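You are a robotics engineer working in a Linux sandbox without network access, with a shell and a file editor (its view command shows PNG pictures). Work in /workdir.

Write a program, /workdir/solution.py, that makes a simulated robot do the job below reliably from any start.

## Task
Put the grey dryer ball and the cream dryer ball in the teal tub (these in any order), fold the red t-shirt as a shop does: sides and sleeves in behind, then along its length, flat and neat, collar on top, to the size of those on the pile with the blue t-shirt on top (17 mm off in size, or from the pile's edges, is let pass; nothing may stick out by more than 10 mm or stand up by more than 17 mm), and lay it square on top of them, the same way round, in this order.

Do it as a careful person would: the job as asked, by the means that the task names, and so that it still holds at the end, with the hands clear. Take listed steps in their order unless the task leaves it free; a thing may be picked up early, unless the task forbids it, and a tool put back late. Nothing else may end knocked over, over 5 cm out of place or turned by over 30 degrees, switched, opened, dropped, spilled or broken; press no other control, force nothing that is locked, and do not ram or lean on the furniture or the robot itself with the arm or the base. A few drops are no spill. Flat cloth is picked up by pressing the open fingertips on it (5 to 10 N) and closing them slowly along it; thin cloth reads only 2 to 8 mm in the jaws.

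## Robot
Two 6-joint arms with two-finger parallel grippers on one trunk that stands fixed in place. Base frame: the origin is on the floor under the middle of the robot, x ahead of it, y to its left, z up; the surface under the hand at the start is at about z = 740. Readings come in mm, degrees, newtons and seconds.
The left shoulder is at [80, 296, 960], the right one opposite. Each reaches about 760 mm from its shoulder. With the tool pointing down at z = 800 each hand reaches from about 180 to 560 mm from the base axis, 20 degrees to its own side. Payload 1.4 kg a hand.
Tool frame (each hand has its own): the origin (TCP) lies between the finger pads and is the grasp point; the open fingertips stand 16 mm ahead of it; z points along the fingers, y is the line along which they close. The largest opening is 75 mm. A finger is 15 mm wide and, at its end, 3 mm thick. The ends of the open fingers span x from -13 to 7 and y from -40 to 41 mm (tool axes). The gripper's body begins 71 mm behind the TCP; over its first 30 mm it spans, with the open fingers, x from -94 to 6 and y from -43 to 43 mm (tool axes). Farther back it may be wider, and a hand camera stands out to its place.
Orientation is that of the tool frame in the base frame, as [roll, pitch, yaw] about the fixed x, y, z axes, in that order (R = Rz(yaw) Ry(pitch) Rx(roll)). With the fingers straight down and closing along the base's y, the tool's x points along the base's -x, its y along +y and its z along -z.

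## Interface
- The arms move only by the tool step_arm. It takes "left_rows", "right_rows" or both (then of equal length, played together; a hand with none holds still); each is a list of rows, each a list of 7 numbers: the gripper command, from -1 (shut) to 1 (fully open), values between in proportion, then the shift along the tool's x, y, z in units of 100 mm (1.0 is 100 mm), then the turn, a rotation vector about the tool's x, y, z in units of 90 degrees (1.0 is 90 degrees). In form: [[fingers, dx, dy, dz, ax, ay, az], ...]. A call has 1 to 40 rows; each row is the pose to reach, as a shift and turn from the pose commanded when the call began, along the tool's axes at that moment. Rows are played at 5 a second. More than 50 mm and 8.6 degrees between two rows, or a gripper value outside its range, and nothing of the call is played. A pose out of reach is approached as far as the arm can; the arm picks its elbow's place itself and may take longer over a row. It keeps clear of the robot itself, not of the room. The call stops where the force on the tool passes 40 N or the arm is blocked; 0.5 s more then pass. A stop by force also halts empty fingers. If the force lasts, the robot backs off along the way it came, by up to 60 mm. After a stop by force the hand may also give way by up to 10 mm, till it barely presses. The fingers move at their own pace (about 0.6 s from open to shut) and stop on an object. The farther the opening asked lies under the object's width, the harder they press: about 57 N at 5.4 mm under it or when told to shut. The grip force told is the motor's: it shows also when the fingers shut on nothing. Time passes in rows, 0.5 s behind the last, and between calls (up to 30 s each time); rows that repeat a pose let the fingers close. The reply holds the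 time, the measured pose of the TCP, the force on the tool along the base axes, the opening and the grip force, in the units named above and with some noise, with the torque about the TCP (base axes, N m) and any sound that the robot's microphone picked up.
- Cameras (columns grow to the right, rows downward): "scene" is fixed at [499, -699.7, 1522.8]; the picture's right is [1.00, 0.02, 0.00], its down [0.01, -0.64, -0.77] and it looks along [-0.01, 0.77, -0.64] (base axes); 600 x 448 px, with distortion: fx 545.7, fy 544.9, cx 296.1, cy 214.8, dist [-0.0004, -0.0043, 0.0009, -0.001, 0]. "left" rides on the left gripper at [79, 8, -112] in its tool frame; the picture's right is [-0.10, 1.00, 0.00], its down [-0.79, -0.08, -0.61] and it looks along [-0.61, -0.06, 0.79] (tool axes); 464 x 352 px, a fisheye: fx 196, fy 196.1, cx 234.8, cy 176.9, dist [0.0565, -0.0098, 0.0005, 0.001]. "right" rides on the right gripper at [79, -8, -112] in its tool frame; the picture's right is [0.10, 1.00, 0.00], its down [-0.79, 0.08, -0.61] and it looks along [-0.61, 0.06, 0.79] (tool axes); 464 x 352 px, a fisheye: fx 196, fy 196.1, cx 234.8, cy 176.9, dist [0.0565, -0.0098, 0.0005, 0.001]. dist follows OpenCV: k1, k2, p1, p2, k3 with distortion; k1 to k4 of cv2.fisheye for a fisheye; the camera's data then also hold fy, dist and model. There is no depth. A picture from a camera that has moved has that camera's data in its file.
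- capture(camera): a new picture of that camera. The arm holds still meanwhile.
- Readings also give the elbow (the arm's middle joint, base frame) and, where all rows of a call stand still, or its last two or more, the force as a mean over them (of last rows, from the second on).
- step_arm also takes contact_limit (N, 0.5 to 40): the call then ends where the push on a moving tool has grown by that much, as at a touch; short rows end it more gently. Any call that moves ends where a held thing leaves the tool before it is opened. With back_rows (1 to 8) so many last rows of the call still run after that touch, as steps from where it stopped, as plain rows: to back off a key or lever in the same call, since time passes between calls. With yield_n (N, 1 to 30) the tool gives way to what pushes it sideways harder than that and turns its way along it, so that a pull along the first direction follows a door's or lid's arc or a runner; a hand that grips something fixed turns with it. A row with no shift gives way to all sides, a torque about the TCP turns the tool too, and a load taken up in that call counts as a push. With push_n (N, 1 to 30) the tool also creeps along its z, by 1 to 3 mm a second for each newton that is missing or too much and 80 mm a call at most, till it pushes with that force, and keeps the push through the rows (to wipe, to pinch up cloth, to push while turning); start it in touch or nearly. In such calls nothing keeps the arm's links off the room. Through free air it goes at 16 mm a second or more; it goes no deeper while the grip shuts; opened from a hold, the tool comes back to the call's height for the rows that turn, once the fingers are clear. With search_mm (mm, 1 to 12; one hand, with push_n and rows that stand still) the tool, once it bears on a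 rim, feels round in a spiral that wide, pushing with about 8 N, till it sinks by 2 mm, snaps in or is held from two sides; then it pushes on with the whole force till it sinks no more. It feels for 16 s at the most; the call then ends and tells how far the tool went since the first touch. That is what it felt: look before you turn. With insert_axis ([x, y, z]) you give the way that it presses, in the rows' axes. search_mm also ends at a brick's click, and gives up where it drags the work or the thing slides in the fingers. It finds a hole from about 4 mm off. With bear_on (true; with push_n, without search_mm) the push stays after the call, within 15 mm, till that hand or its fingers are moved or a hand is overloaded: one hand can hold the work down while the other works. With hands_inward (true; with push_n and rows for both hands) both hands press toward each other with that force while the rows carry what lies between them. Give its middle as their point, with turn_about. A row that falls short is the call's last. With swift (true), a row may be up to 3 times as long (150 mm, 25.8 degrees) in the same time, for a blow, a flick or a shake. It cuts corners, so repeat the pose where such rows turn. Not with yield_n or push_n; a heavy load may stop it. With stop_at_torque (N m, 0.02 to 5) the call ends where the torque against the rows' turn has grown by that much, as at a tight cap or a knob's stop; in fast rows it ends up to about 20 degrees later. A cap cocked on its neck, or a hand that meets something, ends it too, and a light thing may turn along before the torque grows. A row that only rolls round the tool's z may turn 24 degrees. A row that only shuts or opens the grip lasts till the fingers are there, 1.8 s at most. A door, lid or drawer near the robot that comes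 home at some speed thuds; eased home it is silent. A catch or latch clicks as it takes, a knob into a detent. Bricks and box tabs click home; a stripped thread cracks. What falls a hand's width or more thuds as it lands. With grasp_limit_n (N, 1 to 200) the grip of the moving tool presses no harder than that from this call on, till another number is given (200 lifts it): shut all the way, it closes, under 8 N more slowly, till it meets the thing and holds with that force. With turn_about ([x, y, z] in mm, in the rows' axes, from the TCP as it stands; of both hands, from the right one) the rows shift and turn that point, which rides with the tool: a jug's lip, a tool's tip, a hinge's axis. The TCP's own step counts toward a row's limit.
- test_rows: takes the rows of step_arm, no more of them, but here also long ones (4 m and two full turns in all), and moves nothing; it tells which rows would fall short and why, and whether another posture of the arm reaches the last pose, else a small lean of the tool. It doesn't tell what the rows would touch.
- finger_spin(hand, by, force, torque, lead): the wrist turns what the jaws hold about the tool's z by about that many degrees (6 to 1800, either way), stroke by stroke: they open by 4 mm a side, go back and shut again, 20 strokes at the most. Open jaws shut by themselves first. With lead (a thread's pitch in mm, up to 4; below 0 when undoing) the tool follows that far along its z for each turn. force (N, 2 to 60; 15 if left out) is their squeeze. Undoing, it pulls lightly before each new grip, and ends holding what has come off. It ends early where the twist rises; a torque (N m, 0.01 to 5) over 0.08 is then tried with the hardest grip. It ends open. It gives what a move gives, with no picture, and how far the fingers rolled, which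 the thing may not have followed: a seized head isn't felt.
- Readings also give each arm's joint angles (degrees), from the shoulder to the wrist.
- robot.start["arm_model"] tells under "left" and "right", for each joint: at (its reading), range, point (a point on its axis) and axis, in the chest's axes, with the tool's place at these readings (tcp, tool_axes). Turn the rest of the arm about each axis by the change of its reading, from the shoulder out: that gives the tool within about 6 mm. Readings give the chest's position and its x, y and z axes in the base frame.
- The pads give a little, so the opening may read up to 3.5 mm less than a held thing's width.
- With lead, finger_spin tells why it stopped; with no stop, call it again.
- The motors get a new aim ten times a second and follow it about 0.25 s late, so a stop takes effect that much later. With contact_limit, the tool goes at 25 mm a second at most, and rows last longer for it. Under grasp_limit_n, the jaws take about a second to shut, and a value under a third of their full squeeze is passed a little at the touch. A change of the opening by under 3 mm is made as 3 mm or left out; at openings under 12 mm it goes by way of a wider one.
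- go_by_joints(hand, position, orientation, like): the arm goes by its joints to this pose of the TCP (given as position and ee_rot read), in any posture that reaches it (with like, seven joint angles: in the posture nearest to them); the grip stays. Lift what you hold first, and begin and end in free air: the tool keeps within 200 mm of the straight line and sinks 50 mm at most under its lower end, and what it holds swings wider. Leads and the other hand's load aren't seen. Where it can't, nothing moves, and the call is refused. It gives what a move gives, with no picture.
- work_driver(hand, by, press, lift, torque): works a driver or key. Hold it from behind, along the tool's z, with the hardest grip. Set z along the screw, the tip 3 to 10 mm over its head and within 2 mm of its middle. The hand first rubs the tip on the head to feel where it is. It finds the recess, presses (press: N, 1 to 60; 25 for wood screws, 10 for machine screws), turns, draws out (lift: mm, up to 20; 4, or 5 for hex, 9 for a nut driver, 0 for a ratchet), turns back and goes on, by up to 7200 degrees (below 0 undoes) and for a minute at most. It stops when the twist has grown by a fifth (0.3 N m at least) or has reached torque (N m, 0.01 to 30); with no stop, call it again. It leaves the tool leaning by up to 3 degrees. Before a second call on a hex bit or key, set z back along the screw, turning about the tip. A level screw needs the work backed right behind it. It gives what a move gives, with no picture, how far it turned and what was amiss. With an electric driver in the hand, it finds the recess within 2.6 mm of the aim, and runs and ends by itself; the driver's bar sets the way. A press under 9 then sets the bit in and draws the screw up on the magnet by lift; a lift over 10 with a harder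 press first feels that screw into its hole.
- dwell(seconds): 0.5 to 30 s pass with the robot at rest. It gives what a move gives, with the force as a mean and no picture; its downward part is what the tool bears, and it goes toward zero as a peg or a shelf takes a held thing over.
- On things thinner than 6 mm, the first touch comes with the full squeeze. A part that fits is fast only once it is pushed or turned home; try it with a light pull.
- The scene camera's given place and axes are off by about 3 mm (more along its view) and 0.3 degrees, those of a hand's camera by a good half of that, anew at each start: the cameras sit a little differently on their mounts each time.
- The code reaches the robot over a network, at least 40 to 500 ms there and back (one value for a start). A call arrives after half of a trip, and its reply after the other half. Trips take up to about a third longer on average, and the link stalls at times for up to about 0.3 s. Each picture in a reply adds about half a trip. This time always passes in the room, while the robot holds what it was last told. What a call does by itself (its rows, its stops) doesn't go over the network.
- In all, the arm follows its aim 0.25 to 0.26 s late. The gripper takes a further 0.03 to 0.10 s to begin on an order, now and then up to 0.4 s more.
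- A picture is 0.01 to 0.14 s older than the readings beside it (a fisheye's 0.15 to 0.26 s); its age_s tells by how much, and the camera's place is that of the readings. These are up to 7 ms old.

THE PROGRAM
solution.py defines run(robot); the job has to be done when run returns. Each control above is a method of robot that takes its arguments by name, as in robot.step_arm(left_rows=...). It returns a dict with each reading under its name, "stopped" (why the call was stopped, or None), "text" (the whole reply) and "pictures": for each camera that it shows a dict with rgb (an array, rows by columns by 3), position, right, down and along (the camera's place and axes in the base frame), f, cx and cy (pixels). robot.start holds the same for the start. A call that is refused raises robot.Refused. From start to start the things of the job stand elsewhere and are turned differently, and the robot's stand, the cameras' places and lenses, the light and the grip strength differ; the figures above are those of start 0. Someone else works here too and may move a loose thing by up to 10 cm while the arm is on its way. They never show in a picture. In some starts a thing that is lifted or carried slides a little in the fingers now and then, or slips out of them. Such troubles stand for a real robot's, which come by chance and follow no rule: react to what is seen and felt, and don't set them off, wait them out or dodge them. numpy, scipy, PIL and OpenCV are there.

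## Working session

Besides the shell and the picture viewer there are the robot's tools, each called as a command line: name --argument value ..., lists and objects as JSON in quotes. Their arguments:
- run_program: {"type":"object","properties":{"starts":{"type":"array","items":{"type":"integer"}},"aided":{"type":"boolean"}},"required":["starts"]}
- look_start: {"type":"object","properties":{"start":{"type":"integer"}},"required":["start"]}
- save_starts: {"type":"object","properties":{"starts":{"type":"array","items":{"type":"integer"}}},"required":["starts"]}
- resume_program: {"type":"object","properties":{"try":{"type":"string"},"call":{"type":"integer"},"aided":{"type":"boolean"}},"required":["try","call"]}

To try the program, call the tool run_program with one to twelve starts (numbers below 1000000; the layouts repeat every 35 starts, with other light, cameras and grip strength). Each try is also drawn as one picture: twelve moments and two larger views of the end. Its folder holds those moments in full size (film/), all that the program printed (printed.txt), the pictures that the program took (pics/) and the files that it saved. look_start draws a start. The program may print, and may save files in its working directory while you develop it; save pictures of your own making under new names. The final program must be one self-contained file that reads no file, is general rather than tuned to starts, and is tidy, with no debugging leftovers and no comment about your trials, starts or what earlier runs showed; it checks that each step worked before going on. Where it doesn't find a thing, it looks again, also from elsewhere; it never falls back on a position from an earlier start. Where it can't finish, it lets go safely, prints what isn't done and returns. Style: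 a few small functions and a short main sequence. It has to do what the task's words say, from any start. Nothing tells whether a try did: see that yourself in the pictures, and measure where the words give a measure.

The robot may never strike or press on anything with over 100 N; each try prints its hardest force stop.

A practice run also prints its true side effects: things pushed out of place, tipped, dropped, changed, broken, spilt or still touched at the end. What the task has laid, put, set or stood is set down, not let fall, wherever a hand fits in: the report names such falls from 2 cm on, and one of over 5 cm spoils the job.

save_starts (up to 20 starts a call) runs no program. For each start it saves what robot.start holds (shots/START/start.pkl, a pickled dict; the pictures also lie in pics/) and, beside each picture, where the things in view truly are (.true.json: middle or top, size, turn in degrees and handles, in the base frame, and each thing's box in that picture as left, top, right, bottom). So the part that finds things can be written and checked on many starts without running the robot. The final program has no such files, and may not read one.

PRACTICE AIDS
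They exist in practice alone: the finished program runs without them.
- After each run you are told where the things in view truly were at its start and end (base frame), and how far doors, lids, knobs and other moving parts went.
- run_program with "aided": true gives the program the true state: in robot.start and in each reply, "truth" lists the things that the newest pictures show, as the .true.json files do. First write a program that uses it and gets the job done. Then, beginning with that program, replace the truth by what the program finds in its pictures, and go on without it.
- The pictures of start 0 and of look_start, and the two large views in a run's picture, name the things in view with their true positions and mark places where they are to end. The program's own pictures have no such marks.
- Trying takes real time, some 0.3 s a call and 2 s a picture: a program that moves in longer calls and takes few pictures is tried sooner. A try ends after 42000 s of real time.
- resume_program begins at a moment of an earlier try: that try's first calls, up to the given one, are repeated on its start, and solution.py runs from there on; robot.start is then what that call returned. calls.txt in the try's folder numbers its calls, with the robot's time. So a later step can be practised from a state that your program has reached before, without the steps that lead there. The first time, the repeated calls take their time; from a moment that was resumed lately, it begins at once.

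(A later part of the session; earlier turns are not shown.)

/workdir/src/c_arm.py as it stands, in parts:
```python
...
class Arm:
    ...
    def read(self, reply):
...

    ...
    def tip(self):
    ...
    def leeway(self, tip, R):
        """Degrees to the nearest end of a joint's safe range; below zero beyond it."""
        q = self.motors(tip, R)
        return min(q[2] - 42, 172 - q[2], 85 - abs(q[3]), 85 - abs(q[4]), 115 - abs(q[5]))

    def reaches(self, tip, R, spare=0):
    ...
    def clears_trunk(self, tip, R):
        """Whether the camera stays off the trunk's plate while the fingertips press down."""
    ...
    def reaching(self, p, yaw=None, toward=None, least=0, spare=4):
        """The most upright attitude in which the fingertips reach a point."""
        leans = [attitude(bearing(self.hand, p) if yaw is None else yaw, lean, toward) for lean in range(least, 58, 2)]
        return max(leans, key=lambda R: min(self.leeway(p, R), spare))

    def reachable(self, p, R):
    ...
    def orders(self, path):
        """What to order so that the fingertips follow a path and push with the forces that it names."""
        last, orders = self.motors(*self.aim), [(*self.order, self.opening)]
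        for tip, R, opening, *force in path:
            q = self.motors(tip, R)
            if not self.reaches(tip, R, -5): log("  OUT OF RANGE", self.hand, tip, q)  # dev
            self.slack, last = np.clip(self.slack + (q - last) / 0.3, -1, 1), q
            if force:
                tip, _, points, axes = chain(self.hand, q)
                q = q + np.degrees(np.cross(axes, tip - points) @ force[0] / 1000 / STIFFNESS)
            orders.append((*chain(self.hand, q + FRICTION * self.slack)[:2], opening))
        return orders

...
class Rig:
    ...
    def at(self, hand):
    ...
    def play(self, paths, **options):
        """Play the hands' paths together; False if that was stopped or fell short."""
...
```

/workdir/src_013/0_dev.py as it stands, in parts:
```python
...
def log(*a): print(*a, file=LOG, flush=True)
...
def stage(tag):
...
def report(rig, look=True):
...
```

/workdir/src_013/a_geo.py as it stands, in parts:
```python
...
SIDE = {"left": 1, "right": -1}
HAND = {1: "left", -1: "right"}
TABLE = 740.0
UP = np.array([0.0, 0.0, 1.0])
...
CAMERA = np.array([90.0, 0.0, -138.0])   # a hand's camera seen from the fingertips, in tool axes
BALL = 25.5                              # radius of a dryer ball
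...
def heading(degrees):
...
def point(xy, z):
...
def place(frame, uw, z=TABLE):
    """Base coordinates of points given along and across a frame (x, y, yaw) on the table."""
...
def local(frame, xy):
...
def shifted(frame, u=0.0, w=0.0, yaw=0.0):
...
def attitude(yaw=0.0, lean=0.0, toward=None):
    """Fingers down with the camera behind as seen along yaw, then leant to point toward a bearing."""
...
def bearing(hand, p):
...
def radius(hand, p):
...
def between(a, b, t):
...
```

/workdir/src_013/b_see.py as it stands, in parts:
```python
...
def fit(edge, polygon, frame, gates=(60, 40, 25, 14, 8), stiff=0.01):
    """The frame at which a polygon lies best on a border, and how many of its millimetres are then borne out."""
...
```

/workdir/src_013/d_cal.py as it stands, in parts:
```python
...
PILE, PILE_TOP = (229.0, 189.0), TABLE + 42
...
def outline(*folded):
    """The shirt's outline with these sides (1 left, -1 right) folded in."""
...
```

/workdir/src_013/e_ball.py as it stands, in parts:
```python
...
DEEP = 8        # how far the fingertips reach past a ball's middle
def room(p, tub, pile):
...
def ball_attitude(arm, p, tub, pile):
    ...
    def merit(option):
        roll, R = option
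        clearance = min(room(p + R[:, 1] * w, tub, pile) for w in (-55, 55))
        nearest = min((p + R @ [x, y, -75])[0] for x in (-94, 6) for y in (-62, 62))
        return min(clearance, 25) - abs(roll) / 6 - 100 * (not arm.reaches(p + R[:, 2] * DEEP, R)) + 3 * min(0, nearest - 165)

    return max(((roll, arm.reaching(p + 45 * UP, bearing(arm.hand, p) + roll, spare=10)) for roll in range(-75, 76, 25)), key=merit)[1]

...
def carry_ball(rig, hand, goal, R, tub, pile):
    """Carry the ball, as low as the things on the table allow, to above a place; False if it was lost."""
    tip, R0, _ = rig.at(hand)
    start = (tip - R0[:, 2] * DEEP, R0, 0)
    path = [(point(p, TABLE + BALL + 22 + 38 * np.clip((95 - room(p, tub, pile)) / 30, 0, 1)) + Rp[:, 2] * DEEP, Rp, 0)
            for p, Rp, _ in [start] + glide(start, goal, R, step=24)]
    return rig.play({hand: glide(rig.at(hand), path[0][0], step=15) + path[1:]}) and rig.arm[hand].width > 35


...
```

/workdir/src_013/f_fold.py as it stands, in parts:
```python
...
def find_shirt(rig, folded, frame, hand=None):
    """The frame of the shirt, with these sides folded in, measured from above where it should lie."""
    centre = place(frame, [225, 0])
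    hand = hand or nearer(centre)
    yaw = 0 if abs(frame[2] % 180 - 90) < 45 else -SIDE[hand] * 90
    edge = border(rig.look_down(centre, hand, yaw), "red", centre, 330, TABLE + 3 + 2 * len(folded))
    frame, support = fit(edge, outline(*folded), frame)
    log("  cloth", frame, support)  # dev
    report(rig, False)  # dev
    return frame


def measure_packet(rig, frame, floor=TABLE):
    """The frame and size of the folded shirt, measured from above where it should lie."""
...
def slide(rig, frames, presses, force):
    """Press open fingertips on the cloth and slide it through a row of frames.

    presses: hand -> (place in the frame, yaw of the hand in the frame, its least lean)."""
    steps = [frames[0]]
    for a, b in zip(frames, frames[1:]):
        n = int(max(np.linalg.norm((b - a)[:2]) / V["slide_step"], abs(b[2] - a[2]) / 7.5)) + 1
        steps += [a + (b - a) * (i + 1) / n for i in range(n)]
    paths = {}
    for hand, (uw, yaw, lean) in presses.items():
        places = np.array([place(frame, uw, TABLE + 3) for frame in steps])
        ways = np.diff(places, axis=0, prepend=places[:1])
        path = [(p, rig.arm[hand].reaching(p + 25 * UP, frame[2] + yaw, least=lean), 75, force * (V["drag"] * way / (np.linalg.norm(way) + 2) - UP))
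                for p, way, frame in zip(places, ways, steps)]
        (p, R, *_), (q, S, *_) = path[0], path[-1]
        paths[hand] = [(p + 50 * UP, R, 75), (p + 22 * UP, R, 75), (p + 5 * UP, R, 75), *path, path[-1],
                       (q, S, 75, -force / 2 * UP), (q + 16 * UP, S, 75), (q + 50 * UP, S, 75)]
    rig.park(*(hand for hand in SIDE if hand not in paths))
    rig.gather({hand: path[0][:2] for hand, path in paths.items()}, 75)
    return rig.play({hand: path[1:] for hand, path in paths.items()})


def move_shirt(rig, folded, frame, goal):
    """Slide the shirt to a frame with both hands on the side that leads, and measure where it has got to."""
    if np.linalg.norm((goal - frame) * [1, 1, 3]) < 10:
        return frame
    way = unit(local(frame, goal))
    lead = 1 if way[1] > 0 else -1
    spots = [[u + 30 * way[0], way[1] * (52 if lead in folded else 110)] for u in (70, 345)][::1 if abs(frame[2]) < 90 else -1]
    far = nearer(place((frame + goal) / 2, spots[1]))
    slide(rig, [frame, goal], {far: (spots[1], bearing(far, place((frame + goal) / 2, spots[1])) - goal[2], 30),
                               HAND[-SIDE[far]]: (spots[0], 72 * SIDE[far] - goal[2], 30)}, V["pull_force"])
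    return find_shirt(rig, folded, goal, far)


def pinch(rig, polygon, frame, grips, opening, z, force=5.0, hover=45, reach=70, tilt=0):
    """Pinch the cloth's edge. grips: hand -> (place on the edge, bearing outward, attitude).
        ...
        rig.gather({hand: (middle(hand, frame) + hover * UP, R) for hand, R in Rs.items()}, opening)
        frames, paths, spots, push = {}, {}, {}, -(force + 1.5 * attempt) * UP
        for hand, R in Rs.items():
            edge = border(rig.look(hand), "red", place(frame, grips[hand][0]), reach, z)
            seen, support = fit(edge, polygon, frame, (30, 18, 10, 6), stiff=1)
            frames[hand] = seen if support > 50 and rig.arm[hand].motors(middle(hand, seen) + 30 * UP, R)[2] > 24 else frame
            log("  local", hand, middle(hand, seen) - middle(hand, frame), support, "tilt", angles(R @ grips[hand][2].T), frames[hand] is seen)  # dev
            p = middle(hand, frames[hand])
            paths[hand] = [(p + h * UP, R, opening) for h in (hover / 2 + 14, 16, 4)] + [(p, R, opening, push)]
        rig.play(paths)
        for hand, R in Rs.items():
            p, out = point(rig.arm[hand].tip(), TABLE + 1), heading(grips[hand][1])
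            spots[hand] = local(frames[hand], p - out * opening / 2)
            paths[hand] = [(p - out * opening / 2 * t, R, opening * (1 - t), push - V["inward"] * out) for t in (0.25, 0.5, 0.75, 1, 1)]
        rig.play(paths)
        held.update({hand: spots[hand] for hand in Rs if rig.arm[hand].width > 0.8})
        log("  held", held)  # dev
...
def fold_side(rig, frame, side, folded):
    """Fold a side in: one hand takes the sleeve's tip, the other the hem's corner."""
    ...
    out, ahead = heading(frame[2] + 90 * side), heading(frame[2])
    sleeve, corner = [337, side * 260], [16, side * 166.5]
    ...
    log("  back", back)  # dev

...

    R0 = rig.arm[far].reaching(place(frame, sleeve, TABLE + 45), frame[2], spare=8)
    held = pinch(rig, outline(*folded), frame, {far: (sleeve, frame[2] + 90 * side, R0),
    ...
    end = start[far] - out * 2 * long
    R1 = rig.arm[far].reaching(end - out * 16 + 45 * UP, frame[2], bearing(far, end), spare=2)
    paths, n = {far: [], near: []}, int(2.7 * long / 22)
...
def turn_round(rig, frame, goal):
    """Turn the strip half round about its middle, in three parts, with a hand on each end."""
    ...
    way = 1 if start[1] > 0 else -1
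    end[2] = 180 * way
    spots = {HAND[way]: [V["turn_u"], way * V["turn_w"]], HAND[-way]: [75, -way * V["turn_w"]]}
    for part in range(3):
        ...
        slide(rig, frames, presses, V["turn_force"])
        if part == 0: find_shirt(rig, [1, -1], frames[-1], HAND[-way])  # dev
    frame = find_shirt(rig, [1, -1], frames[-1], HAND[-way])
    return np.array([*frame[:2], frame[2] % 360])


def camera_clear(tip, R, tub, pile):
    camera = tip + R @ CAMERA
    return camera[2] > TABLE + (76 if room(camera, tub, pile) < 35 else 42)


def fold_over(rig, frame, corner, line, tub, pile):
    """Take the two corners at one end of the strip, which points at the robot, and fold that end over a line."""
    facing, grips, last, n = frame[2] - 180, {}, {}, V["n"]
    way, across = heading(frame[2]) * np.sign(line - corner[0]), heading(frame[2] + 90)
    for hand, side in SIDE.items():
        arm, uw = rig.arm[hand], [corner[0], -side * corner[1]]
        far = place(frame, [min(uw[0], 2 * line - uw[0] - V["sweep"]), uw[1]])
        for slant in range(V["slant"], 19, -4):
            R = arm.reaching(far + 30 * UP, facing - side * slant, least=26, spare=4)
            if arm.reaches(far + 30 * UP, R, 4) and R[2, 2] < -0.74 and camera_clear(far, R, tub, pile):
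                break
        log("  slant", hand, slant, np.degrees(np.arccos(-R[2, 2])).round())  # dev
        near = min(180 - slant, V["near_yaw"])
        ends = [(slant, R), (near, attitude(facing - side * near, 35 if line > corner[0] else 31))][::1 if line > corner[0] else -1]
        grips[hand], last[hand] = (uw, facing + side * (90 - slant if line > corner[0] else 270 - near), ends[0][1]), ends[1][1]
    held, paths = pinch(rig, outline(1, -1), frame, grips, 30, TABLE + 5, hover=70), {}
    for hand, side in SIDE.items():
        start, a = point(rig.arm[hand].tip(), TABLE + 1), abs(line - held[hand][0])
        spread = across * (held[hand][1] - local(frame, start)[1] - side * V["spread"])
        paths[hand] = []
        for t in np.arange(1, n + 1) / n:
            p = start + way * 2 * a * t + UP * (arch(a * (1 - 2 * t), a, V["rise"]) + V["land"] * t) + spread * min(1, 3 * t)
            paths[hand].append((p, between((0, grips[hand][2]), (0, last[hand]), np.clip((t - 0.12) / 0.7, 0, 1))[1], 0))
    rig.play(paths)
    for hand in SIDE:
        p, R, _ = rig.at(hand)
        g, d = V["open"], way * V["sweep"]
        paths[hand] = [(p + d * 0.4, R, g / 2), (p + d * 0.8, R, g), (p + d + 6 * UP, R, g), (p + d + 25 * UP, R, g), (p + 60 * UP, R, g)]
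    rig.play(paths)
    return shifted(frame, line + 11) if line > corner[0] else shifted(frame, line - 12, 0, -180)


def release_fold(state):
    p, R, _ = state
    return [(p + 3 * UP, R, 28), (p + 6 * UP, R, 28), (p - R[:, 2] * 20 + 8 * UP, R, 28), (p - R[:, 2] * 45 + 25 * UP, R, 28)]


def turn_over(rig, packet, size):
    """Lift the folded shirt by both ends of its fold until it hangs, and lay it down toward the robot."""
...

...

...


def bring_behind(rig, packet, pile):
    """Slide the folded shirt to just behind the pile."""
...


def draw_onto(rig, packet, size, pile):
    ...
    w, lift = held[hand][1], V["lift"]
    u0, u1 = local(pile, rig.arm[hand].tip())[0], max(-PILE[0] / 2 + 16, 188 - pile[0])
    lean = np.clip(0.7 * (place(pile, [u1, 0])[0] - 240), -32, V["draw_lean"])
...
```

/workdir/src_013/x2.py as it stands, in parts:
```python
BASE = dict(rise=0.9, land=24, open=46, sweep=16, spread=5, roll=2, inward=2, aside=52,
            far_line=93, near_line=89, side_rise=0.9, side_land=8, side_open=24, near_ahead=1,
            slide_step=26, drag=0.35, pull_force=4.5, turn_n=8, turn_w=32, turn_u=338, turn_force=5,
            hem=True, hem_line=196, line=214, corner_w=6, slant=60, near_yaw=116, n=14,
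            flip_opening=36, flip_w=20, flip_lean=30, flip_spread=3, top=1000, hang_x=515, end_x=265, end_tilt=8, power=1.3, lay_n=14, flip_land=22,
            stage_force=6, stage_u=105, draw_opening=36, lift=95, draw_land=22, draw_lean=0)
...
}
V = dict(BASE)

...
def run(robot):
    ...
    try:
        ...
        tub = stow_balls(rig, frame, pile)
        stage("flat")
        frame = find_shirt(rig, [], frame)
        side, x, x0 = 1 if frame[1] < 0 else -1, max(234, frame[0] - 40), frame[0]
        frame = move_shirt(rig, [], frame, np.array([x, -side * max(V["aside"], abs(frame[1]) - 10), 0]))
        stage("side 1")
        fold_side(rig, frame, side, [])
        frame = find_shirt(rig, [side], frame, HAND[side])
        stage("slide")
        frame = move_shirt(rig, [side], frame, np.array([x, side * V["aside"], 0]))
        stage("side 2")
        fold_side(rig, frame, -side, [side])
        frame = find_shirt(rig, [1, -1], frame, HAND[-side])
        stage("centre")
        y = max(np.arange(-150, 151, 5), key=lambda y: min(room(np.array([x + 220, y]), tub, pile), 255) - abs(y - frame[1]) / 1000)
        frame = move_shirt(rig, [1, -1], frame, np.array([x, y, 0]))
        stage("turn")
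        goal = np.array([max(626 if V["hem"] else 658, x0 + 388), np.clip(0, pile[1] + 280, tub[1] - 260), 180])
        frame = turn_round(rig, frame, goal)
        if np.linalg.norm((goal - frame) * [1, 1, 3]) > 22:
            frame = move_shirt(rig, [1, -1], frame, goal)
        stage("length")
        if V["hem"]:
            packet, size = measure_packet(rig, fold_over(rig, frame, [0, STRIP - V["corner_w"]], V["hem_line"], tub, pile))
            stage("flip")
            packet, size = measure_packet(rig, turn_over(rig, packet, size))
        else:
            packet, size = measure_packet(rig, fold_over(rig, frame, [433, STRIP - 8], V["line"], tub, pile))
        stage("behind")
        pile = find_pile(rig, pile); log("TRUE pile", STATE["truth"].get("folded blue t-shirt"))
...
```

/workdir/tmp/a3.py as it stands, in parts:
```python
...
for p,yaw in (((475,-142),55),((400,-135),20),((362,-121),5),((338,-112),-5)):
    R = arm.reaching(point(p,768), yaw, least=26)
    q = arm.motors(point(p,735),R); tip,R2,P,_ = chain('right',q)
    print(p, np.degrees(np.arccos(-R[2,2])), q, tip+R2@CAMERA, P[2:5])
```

```bash
cd /workdir; python - <<'E'
import re
def sub(path, old, new, count=1):
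    s = open(path).read()
    assert old in s, (path, old)
    open(path, 'w').write(s.replace(old, new, count))

sub('src/c_arm.py', '''        """The most upright attitude in which the fingertips reach a point."""
        leans = [attitude(bearing(self.hand, p) if yaw is None else yaw, lean, toward) for lean in range(least, 58, 2)]
        return max(leans, key=lambda R: min(self.leeway(p, R), spare))
''', '''        """The most upright attitude in which the fingertips reach a point, leant by least where the trunk allows."""
        leans = [*range(least, 58, 2), *range(least - 2, -1, -2)]
        choices = [attitude(bearing(self.hand, p) if yaw is None else yaw, lean, toward) for lean in leans]
        return max(choices, key=lambda R: min(self.leeway(p, R), spare) - 20 * (not self.clears_trunk(p, R)))
''')
sub('src/c_arm.py', 'if not self.reaches(tip, R, -5): log', 'if not self.reaches(tip, R, -5) and (q[2] < 27 or q[2] > 42): log')

sub('src/e_ball.py', '''100 * (not arm.reaches(p + R[:, 2] * DEEP, R)) + 3 * min(0, nearest - 165)

    return max(((roll, arm.reaching(p + 45 * UP, bearing(arm.hand, p) + roll, spare=10)) for roll in range(-75, 76, 25)), key=merit)[1]''',
'''100 * (not arm.reaches(p + R[:, 2] * DEEP, R, min(spare, 4) - 4)) + 3 * min(0, nearest - 165)

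    spare = np.clip((620 - radius(arm.hand, p)) / 4, -4, 10)
    return max(((roll, arm.reaching(p + 45 * UP, bearing(arm.hand, p) + roll, spare=spare)) for roll in range(-75, 76, 25)), key=merit)[1]''')
sub('src/e_ball.py', 'TABLE + BALL + 22 + 38 * np.clip', 'TABLE + BALL + 36 + 24 * np.clip')

s = open('src/f_fold.py').read()
a, b = s.index('def camera_clear'), s.index('def release_fold')
s = s[:a] + '''def camera_clear(tip, R, tub, pile):
    camera = tip + R @ CAMERA
    return camera[2] > TABLE + (76 if room(camera, tub, pile) < 35 else 42)


def landing_attitude(arm, p, facing, tub, pile):
    """An attitude for laying a shoulder down at p, with the jaws as nearly square to the fold as the reach allows."""
    for slant in range(V["slant"], 19, -4):
        R = arm.reaching(p, facing - SIDE[arm.hand] * slant, least=26, spare=-4)
        if arm.reaches(p, R, -4) and R[2, 2] < -0.74 and camera_clear(p, R, tub, pile):
            break
    log("  slant", arm.hand, slant, np.degrees(np.arccos(-R[2, 2])).round())  # dev
    return R


def fold_length(rig, strip, hem, tub, pile):
    """Take the strip's shoulders, which point at the robot, and roll them over onto its hem."""
    facing, way, paths, n = strip[2] - 180, heading(hem[2] - 180), {}, V["n"]
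    grips = {hand: ([433, -side * V["corner_w"]], facing + side * (270 - V["near_yaw"]), attitude(facing - side * V["near_yaw"], 35))
             for hand, side in SIDE.items()}
    held = pinch(rig, outline(1, -1), strip, grips, V["bite"], TABLE + 5, hover=70)
    for hand, side in SIDE.items():
        arm, (u, w) = rig.arm[hand], held[hand]
        start, end = point(arm.tip(), TABLE), place(hem, [2 * V["line"] - u, w - side * V["spread"]])
        first = place(strip, [u, (w - side * V["spread"])]) + V["follow"] * (start - place(strip, [u, w]))
        R1, length = landing_attitude(arm, end + way * V["sweep"] + 40 * UP, hem[2] - 180, tub, pile), np.linalg.norm(end - start)
        paths[hand] = []
        for t in np.arange(1, n + 1) / n:
            p = start + (first - start) * min(1, 4 * t) + (end - first) * t
            height = min(9 + V["rise"] * length * t, V["cap"], V["land"] + V["fall"] * length * (1 - t))
            paths[hand].append((p + height * UP, between((0, grips[hand][2]), (0, R1), np.clip((t - 0.12) / 0.7, 0, 1))[1], 0))
    rig.play(paths)
    for hand in SIDE:
        p, R, _ = rig.at(hand)
        g, d = V["open"], way * V["sweep"]
        paths[hand] = [(p + d * 0.4, R, g / 2), (p + d * 0.8, R, g), (p + d + 6 * UP, R, g), (p + d + 25 * UP, R, g), (p + 60 * UP, R, g)]
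    rig.play(paths)
    return shifted(hem, V["line"] - 12, 0, -180)


''' + s[b:]
a, b = s.index('def turn_over'), s.index('def bring_behind')
s = s[:a] + s[b:]
open('src/f_fold.py', 'w').write(s)

sub('src/f_fold.py', '''    log("  cloth", frame, support)  # dev
    report(rig, False)  # dev
    return frame
''', '''    log("  cloth", frame, support)  # dev
    report(rig, False)  # dev
    return frame, edge
''')
sub('src/f_fold.py', '''        paths[hand] = [(p + 50 * UP, R, 75), (p + 22 * UP, R, 75), (p + 5 * UP, R, 75), *path, path[-1],
                       (q, S, 75, -force / 2 * UP), (q + 16 * UP, S, 75), (q + 50 * UP, S, 75)]
''', '''        aside = np.array([0, 70 * SIDE[hand] * (len(presses) - 1), 75])
        paths[hand] = [(p + aside, R, 75), (p + 42 * UP, R, 75), (p + 18 * UP, R, 75), (p + 5 * UP, R, 75), (p, R, 75, -force / 2 * UP),
                       *path, path[-1], (q, S, 75, -force / 2 * UP), (q + 16 * UP, S, 75), (q + 44 * UP, S, 75), (q + aside, S, 75)]
''')
sub('src/f_fold.py', 'return find_shirt(rig, folded, goal, far)', 'return find_shirt(rig, folded, goal, far)[0]')
sub('src/f_fold.py', '''for h in (hover / 2 + 14, 16, 4)] + [(p, R, opening, push)]''', '''for h in (hover / 2 + 14, 16, 5)] + [(p, R, opening, push * k) for k in (0.4, 1)]''')
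sub('src/f_fold.py', '''    end[2] = 180 * way
''', '''    end[2] = V["turn_by"] * way
''')
sub('src/f_fold.py', '''        if part == 0: find_shirt(rig, [1, -1], frames[-1], HAND[-way])  # dev
    frame = find_shirt(rig, [1, -1], frames[-1], HAND[-way])
    return np.array([*frame[:2], frame[2] % 360])
''', '''    frame, edge = find_shirt(rig, [1, -1], goal, HAND[-way])
    return frame, edge
''')
sub('src/f_fold.py', 'max(-PILE[0] / 2 + 16, 188 - pile[0])', 'max(-PILE[0] / 2 + V["draw_u"], 197 - pile[0])')

s = open('src/x2.py').read()
a, b = s.index('BASE = '), s.index('V = dict(BASE)')
s = s[:a] + '''BASE = dict(roll=2, inward=2, aside=52, far_line=93, near_line=89, side_rise=0.9, side_land=8, side_open=24, near_ahead=1,
            slide_step=26, drag=0.35, pull_force=4.5, turn_n=8, turn_w=32, turn_u=338, turn_force=6, turn_by=185,
            line=204, corner_w=80, slant=60, near_yaw=116, n=16, bite=34, rise=0.9, cap=105, fall=0.8, land=33, open=46, sweep=16, spread=5, follow=0,
            stage_force=6, stage_u=105, draw_opening=36, lift=95, draw_land=22, draw_lean=0, draw_u=16)
VARIANTS = {
    7: dict(cap=70), 22: dict(cap=90, lift=105), 6: dict(cap=110), 27: dict(cap=130, lift=105),
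    34: dict(cap=150, fall=0.7), 17: dict(cap=90, bite=42, draw_opening=28), 0: dict(cap=110, spread=10), 1: dict(cap=130, bite=42, turn_force=7.5),
    29: dict(cap=110, land=23, sweep=8), 14: dict(cap=90, fall=0.45, turn_force=7.5), 20: dict(cap=110, bite=28, sweep=4, open=34), 33: dict(cap=130, fall=0.5, spread=10, draw_opening=28),
}
''' + s[b:]
a, b = s.index('        stage("flat")'), s.index('        stage("behind")')
s = s[:a] + '''        stage("flat")
        frame = find_shirt(rig, [], frame)[0]
        side, x, x0 = 1 if frame[1] < 0 else -1, max(234, frame[0] - 40), frame[0]
        frame = move_shirt(rig, [], frame, np.array([x, -side * max(V["aside"], abs(frame[1]) - 10), 0]))
        stage("side 1")
        fold_side(rig, frame, side, [])
        frame = find_shirt(rig, [side], frame, HAND[side])[0]
        stage("slide")
        frame = move_shirt(rig, [side], frame, np.array([x, side * V["aside"], 0]))
        stage("side 2")
        fold_side(rig, frame, -side, [side])
        frame = find_shirt(rig, [1, -1], frame, HAND[-side])[0]
        stage("centre")
        y = max(np.arange(-150, 151, 5), key=lambda y: min(room(np.array([x + 220, y]), tub, pile), 255) - abs(y - frame[1]) / 1000)
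        frame = move_shirt(rig, [1, -1], frame, np.array([x, y, 0]))
        stage("turn")
        goal = np.array([max(664, x0 + 408), np.clip(0, pile[1] + 280, tub[1] - 260), 180])
        frame, edge = turn_round(rig, frame, goal)
        if not -8 < frame[0] - goal[0] < 14 or abs(frame[1] - goal[1]) > 40 or abs(frame[2] - 180) > 10:
            stage("again")
            frame, edge = find_shirt(rig, [1, -1], move_shirt(rig, [1, -1], frame, goal))
        stage("length")
        hem = fit(edge[local(frame, edge)[:, 0] < 210], outline(1, -1), frame, (25, 14, 8))[0]
        log("  hem", hem, "strip", frame)
        packet, size = measure_packet(rig, fold_length(rig, frame, hem, tub, pile))
''' + s[b:]
open('src/x2.py', 'w').write(s)
E
grep -n "follow" src/f_fold.py; ./build.sh x2.py; SOFT=1 SEED=2 python dev/fake2.py 7 22 6 27 34 17 0 1 29 14 20 33 2>&1 | cut -c1-700
```

```text
190:        first = place(strip, [u, (w - side * V["spread"])]) + V["follow"] * (start - place(strip, [u, w]))
7 time 371
    {('balls', 'l', 'tip teal'): -21, ('side 1', 'fore', 'fore'): 120, ('side 1', 'hand', 'cam'): 123, ('side 2', 'fore', 'fore'): 126, ('side 2', 'cam', 'hand'): 105, ('side 2', 'cam', 'finger'): 134, ('turn', 'r', 'camfloor'): -4, ('length', 'bodies'): 37, ('length', 'r', 'camfloor'): -3, ('length', 'finger', 'finger'): 127, ('draw', 'r', 'tip fold'): -70}
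    side 1  back -10
    side 2  back -16
    turn  OUT OF RANGE left [355.8 221.  818. ] [ -6.7  21.9 112.9  57.9 -25.  122. ]
    length  slant left 36 42.0
    length  slant right 28 42.0
22 time 377
    {('balls', 'l', 'tip teal'): -27, ('side 1', 'fore', 'fore'): 128, ('side 1', 'cam', 'hand'): 112, ('side 2', 'fore', 'fore'): 132, ('side 2', 'hand', 'cam'): 108, ('side 2', 'finger', 'cam'): 132, ('length', 'bodies'): 44, ('length', 'finger', 'finger'): 125, ('draw', 'r', 'tip fold'): 19}
    side 1  back -16
    side 2  back -14
    length  slant left 32 42.0
    length  slant right 44 42.0
6 time 374
    {('balls', 'l', 'tip teal'): -28, ('side 1', 'fore', 'fore'): 117, ('side 1', 'hand', 'cam'): 108, ('side 1', 'finger', 'cam'): 134, ('slide', 'finger', 'cam'): 127, ('side 2', 'fore', 'fore'): 120, ('side 2', 'cam', 'hand'): 129, ('turn', 'wrist', 'fore'): 127, ('length', 'bodies'): 31, ('length', 'finger', 'finger'): 128, ('draw', 'r', 'tip fold'): -63, ('draw', 'r', 'plate'): 7}
    side 1  back -8
    side 2  back -12
    length  slant left 20 46.0
    length  slant right 40 42.0
27 time 379
    {('balls', 'l', 'tip teal'): -26, ('side 1', 'cam', 'hand'): 127, ('side 2', 'hand', 'cam'): 129, ('length', 'bodies'): 50}
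    side 1  back -8
    side 2  back -10
    length  slant left 32 42.0
    length  slant right 20 46.0
34 time 373
    {('balls', 'l', 'tip teal'): -20, ('side 2', 'cam', 'hand'): 126, ('turn', 'r', 'camfloor'): -2, ('length', 'r', 'camfloor'): -2, ('length', 'bodies'): 54}
    side 1  back -8
    side 2  back -8
    turn  OUT OF RANGE left [355.8 241.  818. ] [ -3.7  22.1 112.2  59.7 -22.6 123.3]
    length  slant left 36 42.0
    length  slant right 20 46.0
17 time 376
    {('balls', 'l', 'tip teal'): -25, ('side 1', 'cam', 'hand'): 127, ('side 2', 'hand', 'cam'): 117, ('side 2', 'finger', 'cam'): 128, ('length', 'bodies'): 39, ('length', 'finger', 'finger'): 120, ('draw', 'r', 'tip fold'): -56}
    side 1  back -12
    side 2  back -10
    turn  OUT OF RANGE left [410.  187.8 818. ] [-10.8  34.8  94.   63.6 -24.8 120. ]
    length  slant left 40 42.0
    length  slant right 44 42.0
0 time 372
    {('balls', 'l', 'tip teal'): -30, ('side 1', 'hand', 'cam'): 123, ('side 1', 'finger', 'cam'): 132, ('turn', 'r', 'camfloor'): 0, ('length', 'r', 'camfloor'): -3, ('draw', 'r', 'tip fold'): 22}
    side 1  back -8
    side 2  back -10
    length  slant left 20 52.0
    length  slant right 20 46.0
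1 time 375
    {('balls', 'l', 'tip teal'): -23, ('side 1', 'hand', 'cam'): 132, ('side 2', 'fore', 'fore'): 132, ('side 2', 'cam', 'hand'): 118, ('side 2', 'cam', 'finger'): 129, ('length', 'r', 'camfloor'): -3, ('length', 'bodies'): 49}
    side 1  back -12
    side 2  back -8
    length  slant left 20 44.0
    length  slant right 32 42.0
29 time 372
    {('balls', 'l', 'tip teal'): -28, ('side 1', 'cam', 'hand'): 123, ('side 1', 'cam', 'finger'): 125, ('side 2', 'fore', 'fore'): 132, ('side 2', 'hand', 'cam'): 123, ('turn', 'l', 'camfloor'): -17, ('length', 'bodies'): 48, ('length', 'l', 'camfloor'): -11}
    side 1  back -8
    side 2  back -10
    turn  OUT OF RANGE right [ 355.8 -226.   818. ] [   7.4   24.6  108.8   59.8   21.2 -122.8]
    length  slant left 20 44.0
    length  slant right 40 42.0
14 time 375
    {('balls', 'l', 'tip teal'): -16, ('side 1', 'cam', 'hand'): 114, ('side 1', 'cam', 'finger'): 122, ('side 2', 'fore', 'fore'): 132, ('side 2', 'hand', 'cam'): 130, ('turn', 'l', 'camfloor'): -5, ('length', 'bodies'): 48, ('length', 'finger', 'finger'): 134, ('behind', 'r', 'camfloor'): -6, ('draw', 'r', 'tip fold'): -67}
    side 1  back -12
    side 2  back -10
    turn  OUT OF RANGE right [ 368.3 -226.   818. ] [   7.9   25.8  107.7   60.7   20.4 -122.3]
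    length  slant left 20 44.0
    length  slant right 20 44.0
20 time 388
    {('balls', 'l', 'tip teal'): -23, ('side 1', 'fore', 'fore'): 126, ('side 1', 'cam', 'hand'): 120, ('side 2', 'fore', 'fore'): 129, ('side 2', 'hand', 'cam'): 109, ('side 2', 'finger', 'cam'): 130, ('length', 'finger', 'finger'): 117, ('length', 'bodies'): 43, ('length', 'r', 'plate'): 4, ('draw', 'r', 'tip fold'): 23}
    side 1  back -18
    side 2  back -8
    length  slant left 32 42.0
    length  slant right 56 42.0
33 time 382
    {('balls', 'l', 'tip teal'): -23, ('side 1', 'cam', 'hand'): 125, ('side 2', 'hand', 'cam'): 113, ('side 2', 'finger', 'cam'): 125, ('length', 'bodies'): 48, ('length', 'finger', 'finger'): 124, ('draw', 'r', 'tip fold'): -63}
    side 1  back -14
    side 2  back -10
    length  slant left 20 44.0
    length  slant right 20 44.0
```

```bash
cd /workdir; python - <<'E'
def sub(path, old, new, count=1):
    s = open(path).read()
    assert old in s, (path, old)
    open(path, 'w').write(s.replace(old, new, count))
sub('src/f_fold.py', '''        aside = np.array([0, 70 * SIDE[hand] * (len(presses) - 1), 75])
        paths[hand] = [(p + aside, R, 75),''', '''        before, after = (at + [0, SIDE[hand] * np.clip(60 - SIDE[hand] * at[1], 0, 70) * (len(presses) - 1), 72] for at in (p, q))
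        paths[hand] = [(before, R, 75),''')
sub('src/f_fold.py', '(q + aside, S, 75)]', '(after, S, 75)]')
sub('src/f_fold.py', ' + V["follow"] * (start - place(strip, [u, w]))', '')
sub('src/f_fold.py', 'place(strip, [u, (w - side * V["spread"])])', 'place(strip, [u, w - side * V["spread"]])')
sub('src/x2.py', 'np.clip(0, pile[1] + 280, tub[1] - 260)', 'np.clip(0, pile[1] + 300, tub[1] - 275)')
E
./build.sh x2.py; SOFT=1 SEED=5 python dev/fake2.py 7 22 6 27 34 17 0 1 29 14 20 33 2>&1 | cut -c1-700 | grep -v "  back" | sed "s/('balls', 'l', 'tip teal'): -[0-9]*, //; s/('side [12]'[^)]*): [0-9]*, //g"
```

```text
7 time 372
    {('turn', 'r', 'camfloor'): -15, ('length', 'r', 'camfloor'): -7, ('draw', 'r', 'tip fold'): -66}
    length  slant left 48 42.0
    length  slant right 20 46.0
22 time 378
    {('length', 'bodies'): 38, ('length', 'finger', 'finger'): 130, ('draw', 'r', 'tip fold'): 23}
    length  slant left 20 44.0
    length  slant right 20 48.0
6 time 371
    {('length', 'bodies'): 47, ('length', 'finger', 'finger'): 130, ('draw', 'r', 'tip fold'): 19}
    length  slant left 32 42.0
    length  slant right 44 42.0
27 time 378
    {('length', 'bodies'): 32, ('length', 'finger', 'finger'): 117, ('length', 'l', 'plate'): 7, ('draw', 'r', 'tip fold'): -59}
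    length  slant left 44 42.0
    length  slant right 48 42.0
34 time 372
    {('turn', 'r', 'camfloor'): -27, ('length', 'r', 'camfloor'): -11, ('length', 'bodies'): 47, ('draw', 'r', 'tip fold'): 17}
    length  slant left 32 42.0
    length  slant right 20 48.0
17 time 374
    {('length', 'finger', 'finger'): 105, ('length', 'bodies'): 33, ('draw', 'r', 'tip fold'): -48}
    length  slant left 28 42.0
    length  slant right 56 42.0
0 time 367
    {('turn', 'r', 'camfloor'): -29, ('length', 'bodies'): 56, ('behind', 'r', 'camfloor'): -6, ('draw', 'r', 'tip fold'): 23}
    length  slant left 20 46.0
    length  slant right 20 52.0
1 time 368
    {('turn', 'r', 'camfloor'): -4, ('length', 'r', 'camfloor'): -7, ('length', 'bodies'): 48, ('length', 'finger', 'finger'): 134, ('draw', 'r', 'tip fold'): -64}
    length  slant left 36 42.0
    length  slant right 32 42.0
29 time 372
    {('turn', 'l', 'camfloor'): -13, ('length', 'bodies'): 50, ('length', 'finger', 'finger'): 129, ('draw', 'r', 'tip fold'): 21}
    length  slant left 40 42.0
    length  slant right 48 42.0
14 time 376
    {('turn', 'l', 'camfloor'): -42, ('length', 'bodies'): 46, ('length', 'finger', 'finger'): 127, ('behind', 'r', 'camfloor'): -1, ('draw', 'r', 'tip fold'): -62}
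    length  slant left 20 52.0
    length  slant right 32 42.0
20 time 387
    {('draw', 'r', 'tip fold'): -52}
    length  slant left 20 44.0
    length  slant right 52 42.0
33 time 383
    {('slide', 'cam', 'finger'): 130, ('turn', 'r', 'camfloor'): -8, ('length', 'bodies'): 42, ('length', 'finger', 'finger'): 126, ('draw', 'r', 'tip fold'): 24}
    length  slant left 20 44.0
    length  slant right 20 48.0
```

```bash
cd /workdir; for seed in 5 2; do WHERE=camfloor SEED=$seed python dev/fake2.py 7 34 0 29 14 33 2>&1 | cut -c1-400 | grep -E "time|^      "; done
```

```text
7 time 372
       ('length', 'r', 'camfloor') -5 (315.4, {'left': [237.0, 96.0, 743.0], 'right': [238.0, -72.0, 728.0]})
34 time 372
       ('turn', 'r', 'camfloor') -1 (289.4, {'left': [335.0, -10.0, 739.0], 'right': [588.0, 68.0, 729.0]})
       ('length', 'r', 'camfloor') -9 (315.4, {'left': [241.0, 112.0, 735.0], 'right': [240.0, -53.0, 735.0]})
0 time 366
       ('turn', 'r', 'camfloor') -1 (283.8, {'left': [344.0, -38.0, 737.0], 'right': [628.0, 36.0, 734.0]})
29 time 371
14 time 376
       ('turn', 'l', 'camfloor') -5 (300.5, {'left': [607.0, -87.0, 741.0], 'right': [344.0, 8.0, 746.0]})
33 time 382
7 time 373
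       ('length', 'r', 'camfloor') -1 (316.2, {'left': [231.0, 97.0, 744.0], 'right': [244.0, -47.0, 725.0]})
34 time 371
       ('length', 'r', 'camfloor') 0 (315.6, {'left': [234.0, 119.0, 744.0], 'right': [240.0, -37.0, 743.0]})
0 time 369
       ('length', 'r', 'camfloor') -1 (313.3, {'left': [252.0, 92.0, 739.0], 'right': [253.0, -82.0, 741.0]})
29 time 373
       ('turn', 'l', 'camfloor') -1 (295.3, {'left': [582.0, -86.0, 730.0], 'right': [340.0, 2.0, 743.0]})
14 time 376
33 time 383
```

```bash
cd /workdir; python - <<'E'
def sub(path, old, new, count=1):
    s = open(path).read()
    assert old in s, (path, old)
    open(path, 'w').write(s.replace(old, new, count))
sub('src/c_arm.py', 'min(q[2] - 42, 172', 'min(q[2] - 35, 172')
sub('src/c_arm.py', ' and (q[2] < 27 or q[2] > 42): log', ': log')
sub('src/e_ball.py', 'R, min(spare, 4) - 4))', 'R))')
sub('src/e_ball.py', 'np.clip((620 - radius(arm.hand, p)) / 4, -4, 10)', 'np.clip((650 - radius(arm.hand, p)) / 4, 3, 12)')
sub('src/f_fold.py', 'least=26, spare=-4)\n        if arm.reaches(p, R, -4)', 'least=26)\n        if arm.reaches(p, R, 4)')
sub('src/f_fold.py', 'frame[2], spare=8)', 'frame[2], spare=12)')
sub('src/f_fold.py', 'bearing(far, end), spare=2)', 'bearing(far, end), spare=6)')
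E
./build.sh x2.py; SOFT=1 SEED=3 python dev/fake2.py 7 22 6 27 34 17 0 1 29 14 20 33 2>&1 | cut -c1-700 | grep -v "  back" | sed "s/('balls', 'l', 'tip teal'): -[0-9]*, //; s/, ('draw', 'r', 'tip fold'): -*[0-9]*//g"; rm -rf src_014; cp -r src src_014
```

```text
7 time 373
    {('side 1', 'fore', 'fore'): 128, ('side 1', 'hand', 'cam'): 120, ('side 2', 'fore', 'fore'): 133, ('side 2', 'cam', 'hand'): 124, ('length', 'bodies'): 50}
    length  slant left 40 42.0
    length  slant right 20 46.0
22 time 378
    {('side 1', 'cam', 'hand'): 134, ('side 2', 'hand', 'cam'): 125, ('turn', 'l', 'camfloor'): -1}
    length  slant left 20 46.0
    length  slant right 44 42.0
6 time 373
    {('side 1', 'fore', 'fore'): 120, ('side 1', 'hand', 'cam'): 122, ('side 2', 'fore', 'fore'): 126, ('side 2', 'cam', 'hand'): 105, ('side 2', 'cam', 'finger'): 134, ('turn', 'hand', 'fore'): 134, ('length', 'bodies'): 37, ('length', 'finger', 'finger'): 127}
    length  slant left 36 42.0
    length  slant right 24 42.0
    behind  OUT OF RANGE right [ 586.9 -325.5  815. ] [-0.2 70.3 29.8 70.1 -4.2 -6.4]
27 time 378
    {('side 1', 'fore', 'fore'): 127, ('side 1', 'cam', 'hand'): 110, ('side 1', 'cam', 'finger'): 134, ('side 2', 'fore', 'fore'): 132, ('side 2', 'hand', 'cam'): 119, ('length', 'bodies'): 48, ('length', 'finger', 'finger'): 134}
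    length  slant left 20 44.0
    length  slant right 40 42.0
34 time 374
    {('side 1', 'hand', 'cam'): 123, ('side 1', 'finger', 'cam'): 133, ('side 2', 'cam', 'hand'): 120, ('turn', 'r', 'camfloor'): -5, ('length', 'r', 'camfloor'): -6, ('length', 'bodies'): 56}
    length  slant left 36 42.0
    length  slant right 20 44.0
    behind  OUT OF RANGE right [ 591.5 -261.   815. ] [ 3.5 69.9 29.3 68.3 -0.8  7.3]
17 time 375
    {('side 1', 'cam', 'hand'): 125, ('side 1', 'cam', 'finger'): 133, ('side 2', 'hand', 'cam'): 129, ('length', 'bodies'): 54}
    length  slant left 44 42.0
    length  slant right 28 42.0
0 time 368
    {('side 1', 'hand', 'cam'): 133, ('side 2', 'fore', 'fore'): 132, ('side 2', 'cam', 'hand'): 117, ('side 2', 'cam', 'finger'): 129, ('turn', 'r', 'camfloor'): 0, ('length', 'r', 'camfloor'): -3, ('length', 'bodies'): 57}
    length  slant left 20 50.0
    length  slant right 20 48.0
1 time 372
    {('side 1', 'fore', 'fore'): 117, ('side 1', 'hand', 'cam'): 98, ('side 1', 'finger', 'cam'): 126, ('slide', 'finger', 'cam'): 122, ('side 2', 'fore', 'fore'): 124, ('side 2', 'cam', 'hand'): 114, ('turn', 'finger', 'cam'): 134, ('turn', 'wrist', 'fore'): 122, ('length', 'bodies'): 20, ('length', 'finger', 'finger'): 107}
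    length  slant left 44 42.0
    length  slant right 52 42.0
29 time 374
    {('side 1', 'fore', 'fore'): 121, ('side 1', 'cam', 'hand'): 103, ('side 1', 'cam', 'finger'): 132, ('side 2', 'fore', 'fore'): 121, ('side 2', 'hand', 'cam'): 108, ('side 2', 'finger', 'cam'): 133, ('length', 'bodies'): 33, ('length', 'finger', 'finger'): 118, ('length', 'l', 'plate'): 6}
    length  slant left 32 42.0
    length  slant right 56 42.0
14 time 375
    {('side 1', 'fore', 'fore'): 121, ('side 1', 'cam', 'hand'): 124, ('side 2', 'fore', 'fore'): 122, ('side 2', 'hand', 'cam'): 129, ('turn', 'l', 'camfloor'): -46, ('length', 'bodies'): 43, ('behind', 'r', 'camfloor'): -15}
    length  slant left 20 56.0
    length  slant right 20 48.0
20 time 387
    {('side 1', 'fore', 'fore'): 119, ('side 1', 'cam', 'hand'): 126, ('side 2', 'fore', 'fore'): 127, ('side 2', 'hand', 'cam'): 123, ('length', 'bodies'): 44}
    length  slant left 20 46.0
    length  slant right 24 42.0
    behind  OUT OF RANGE right [ 535.5 -393.   815. ] [-9.3 69.6 28.9 80.3 -2.7 -7.5]
33 time 382
    {('side 1', 'cam', 'hand'): 126, ('side 2', 'hand', 'cam'): 134, ('length', 'bodies'): 54}
    length  slant left 20 46.0
    length  slant right 20 48.0
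```

```bash
cd /workdir; python - <<'E'
def sub(path, old, new, count=1):
    s = open(path).read()
    assert old in s, (path, old)
    open(path, 'w').write(s.replace(old, new, count))
sub('src/f_fold.py', 'reaching(p + 25 * UP, frame[2] + yaw, least=lean)', 'reaching(p + (25 if lean else 60) * UP, frame[2] + yaw, least=lean)')
sub('src/f_fold.py', '(76 if room(camera, tub, pile) < 35 else 42)', '(69 if room(camera, tub, pile) < 28 else 42)')
sub('src/f_fold.py', '''    facing, way, paths, n = strip[2] - 180, heading(hem[2] - 180), {}, V["n"]
    grips = {hand: ([433, -side * V["corner_w"]], facing + side * (270 - V["near_yaw"]), attitude(facing - side * V["near_yaw"], 35))
             for hand, side in SIDE.items()}
''', '''    facing, way, grips, paths, n = strip[2] - 180, heading(hem[2] - 180), {}, {}, V["n"]
    for hand, side in SIDE.items():
        corner, leans = [433, -side * V["corner_w"]], [attitude(facing - side * V["near_yaw"], lean) for lean in (38, 35, 32)]
        R = next((R for R in leans if camera_clear(place(strip, corner), R, tub, pile)), leans[-1])
        grips[hand] = corner, facing + side * (270 - V["near_yaw"]), R
''')
E
./build.sh x2.py; SOFT=1 SEED=3 python dev/fake2.py 7 6 34 0 1 29 14 20 2>&1 | cut -c1-700 | grep -v "  back" | sed "s/('balls', 'l', 'tip teal'): -[0-9]*, //; s/, ('draw', 'r', 'tip fold'): -*[0-9]*//g;  s/('side [12]'[^)]*): [0-9]*, //g"; rm -rf src_014; cp -r src src_014
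```

```text
7 time 373
    {('length', 'bodies'): 50}
    length  slant left 40 42.0
    length  slant right 20 46.0
6 time 374
    {('turn', 'hand', 'fore'): 134, ('length', 'bodies'): 37, ('length', 'finger', 'finger'): 128}
    length  slant left 36 42.0
    length  slant right 24 42.0
34 time 374
    {('turn', 'r', 'camfloor'): -5, ('length', 'bodies'): 57}
    length  slant left 36 42.0
    length  slant right 20 44.0
0 time 369
    {('turn', 'r', 'camfloor'): 0, ('length', 'bodies'): 56}
    length  slant left 20 50.0
    length  slant right 20 48.0
1 time 372
    {('slide', 'finger', 'cam'): 122, ('turn', 'finger', 'cam'): 134, ('turn', 'wrist', 'fore'): 122, ('length', 'bodies'): 24, ('length', 'finger', 'finger'): 107}
    length  slant left 44 42.0
    length  slant right 52 42.0
29 time 374
    {('length', 'finger', 'finger'): 119, ('length', 'bodies'): 38}
    length  slant left 32 42.0
    length  slant right 56 42.0
14 time 375
    {('turn', 'l', 'camfloor'): -46, ('length', 'bodies'): 49, ('behind', 'r', 'camfloor'): -15}
    length  slant left 20 56.0
    length  slant right 20 48.0
20 time 387
    {('length', 'bodies'): 45}
    length  slant left 20 46.0
    length  slant right 24 42.0
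```

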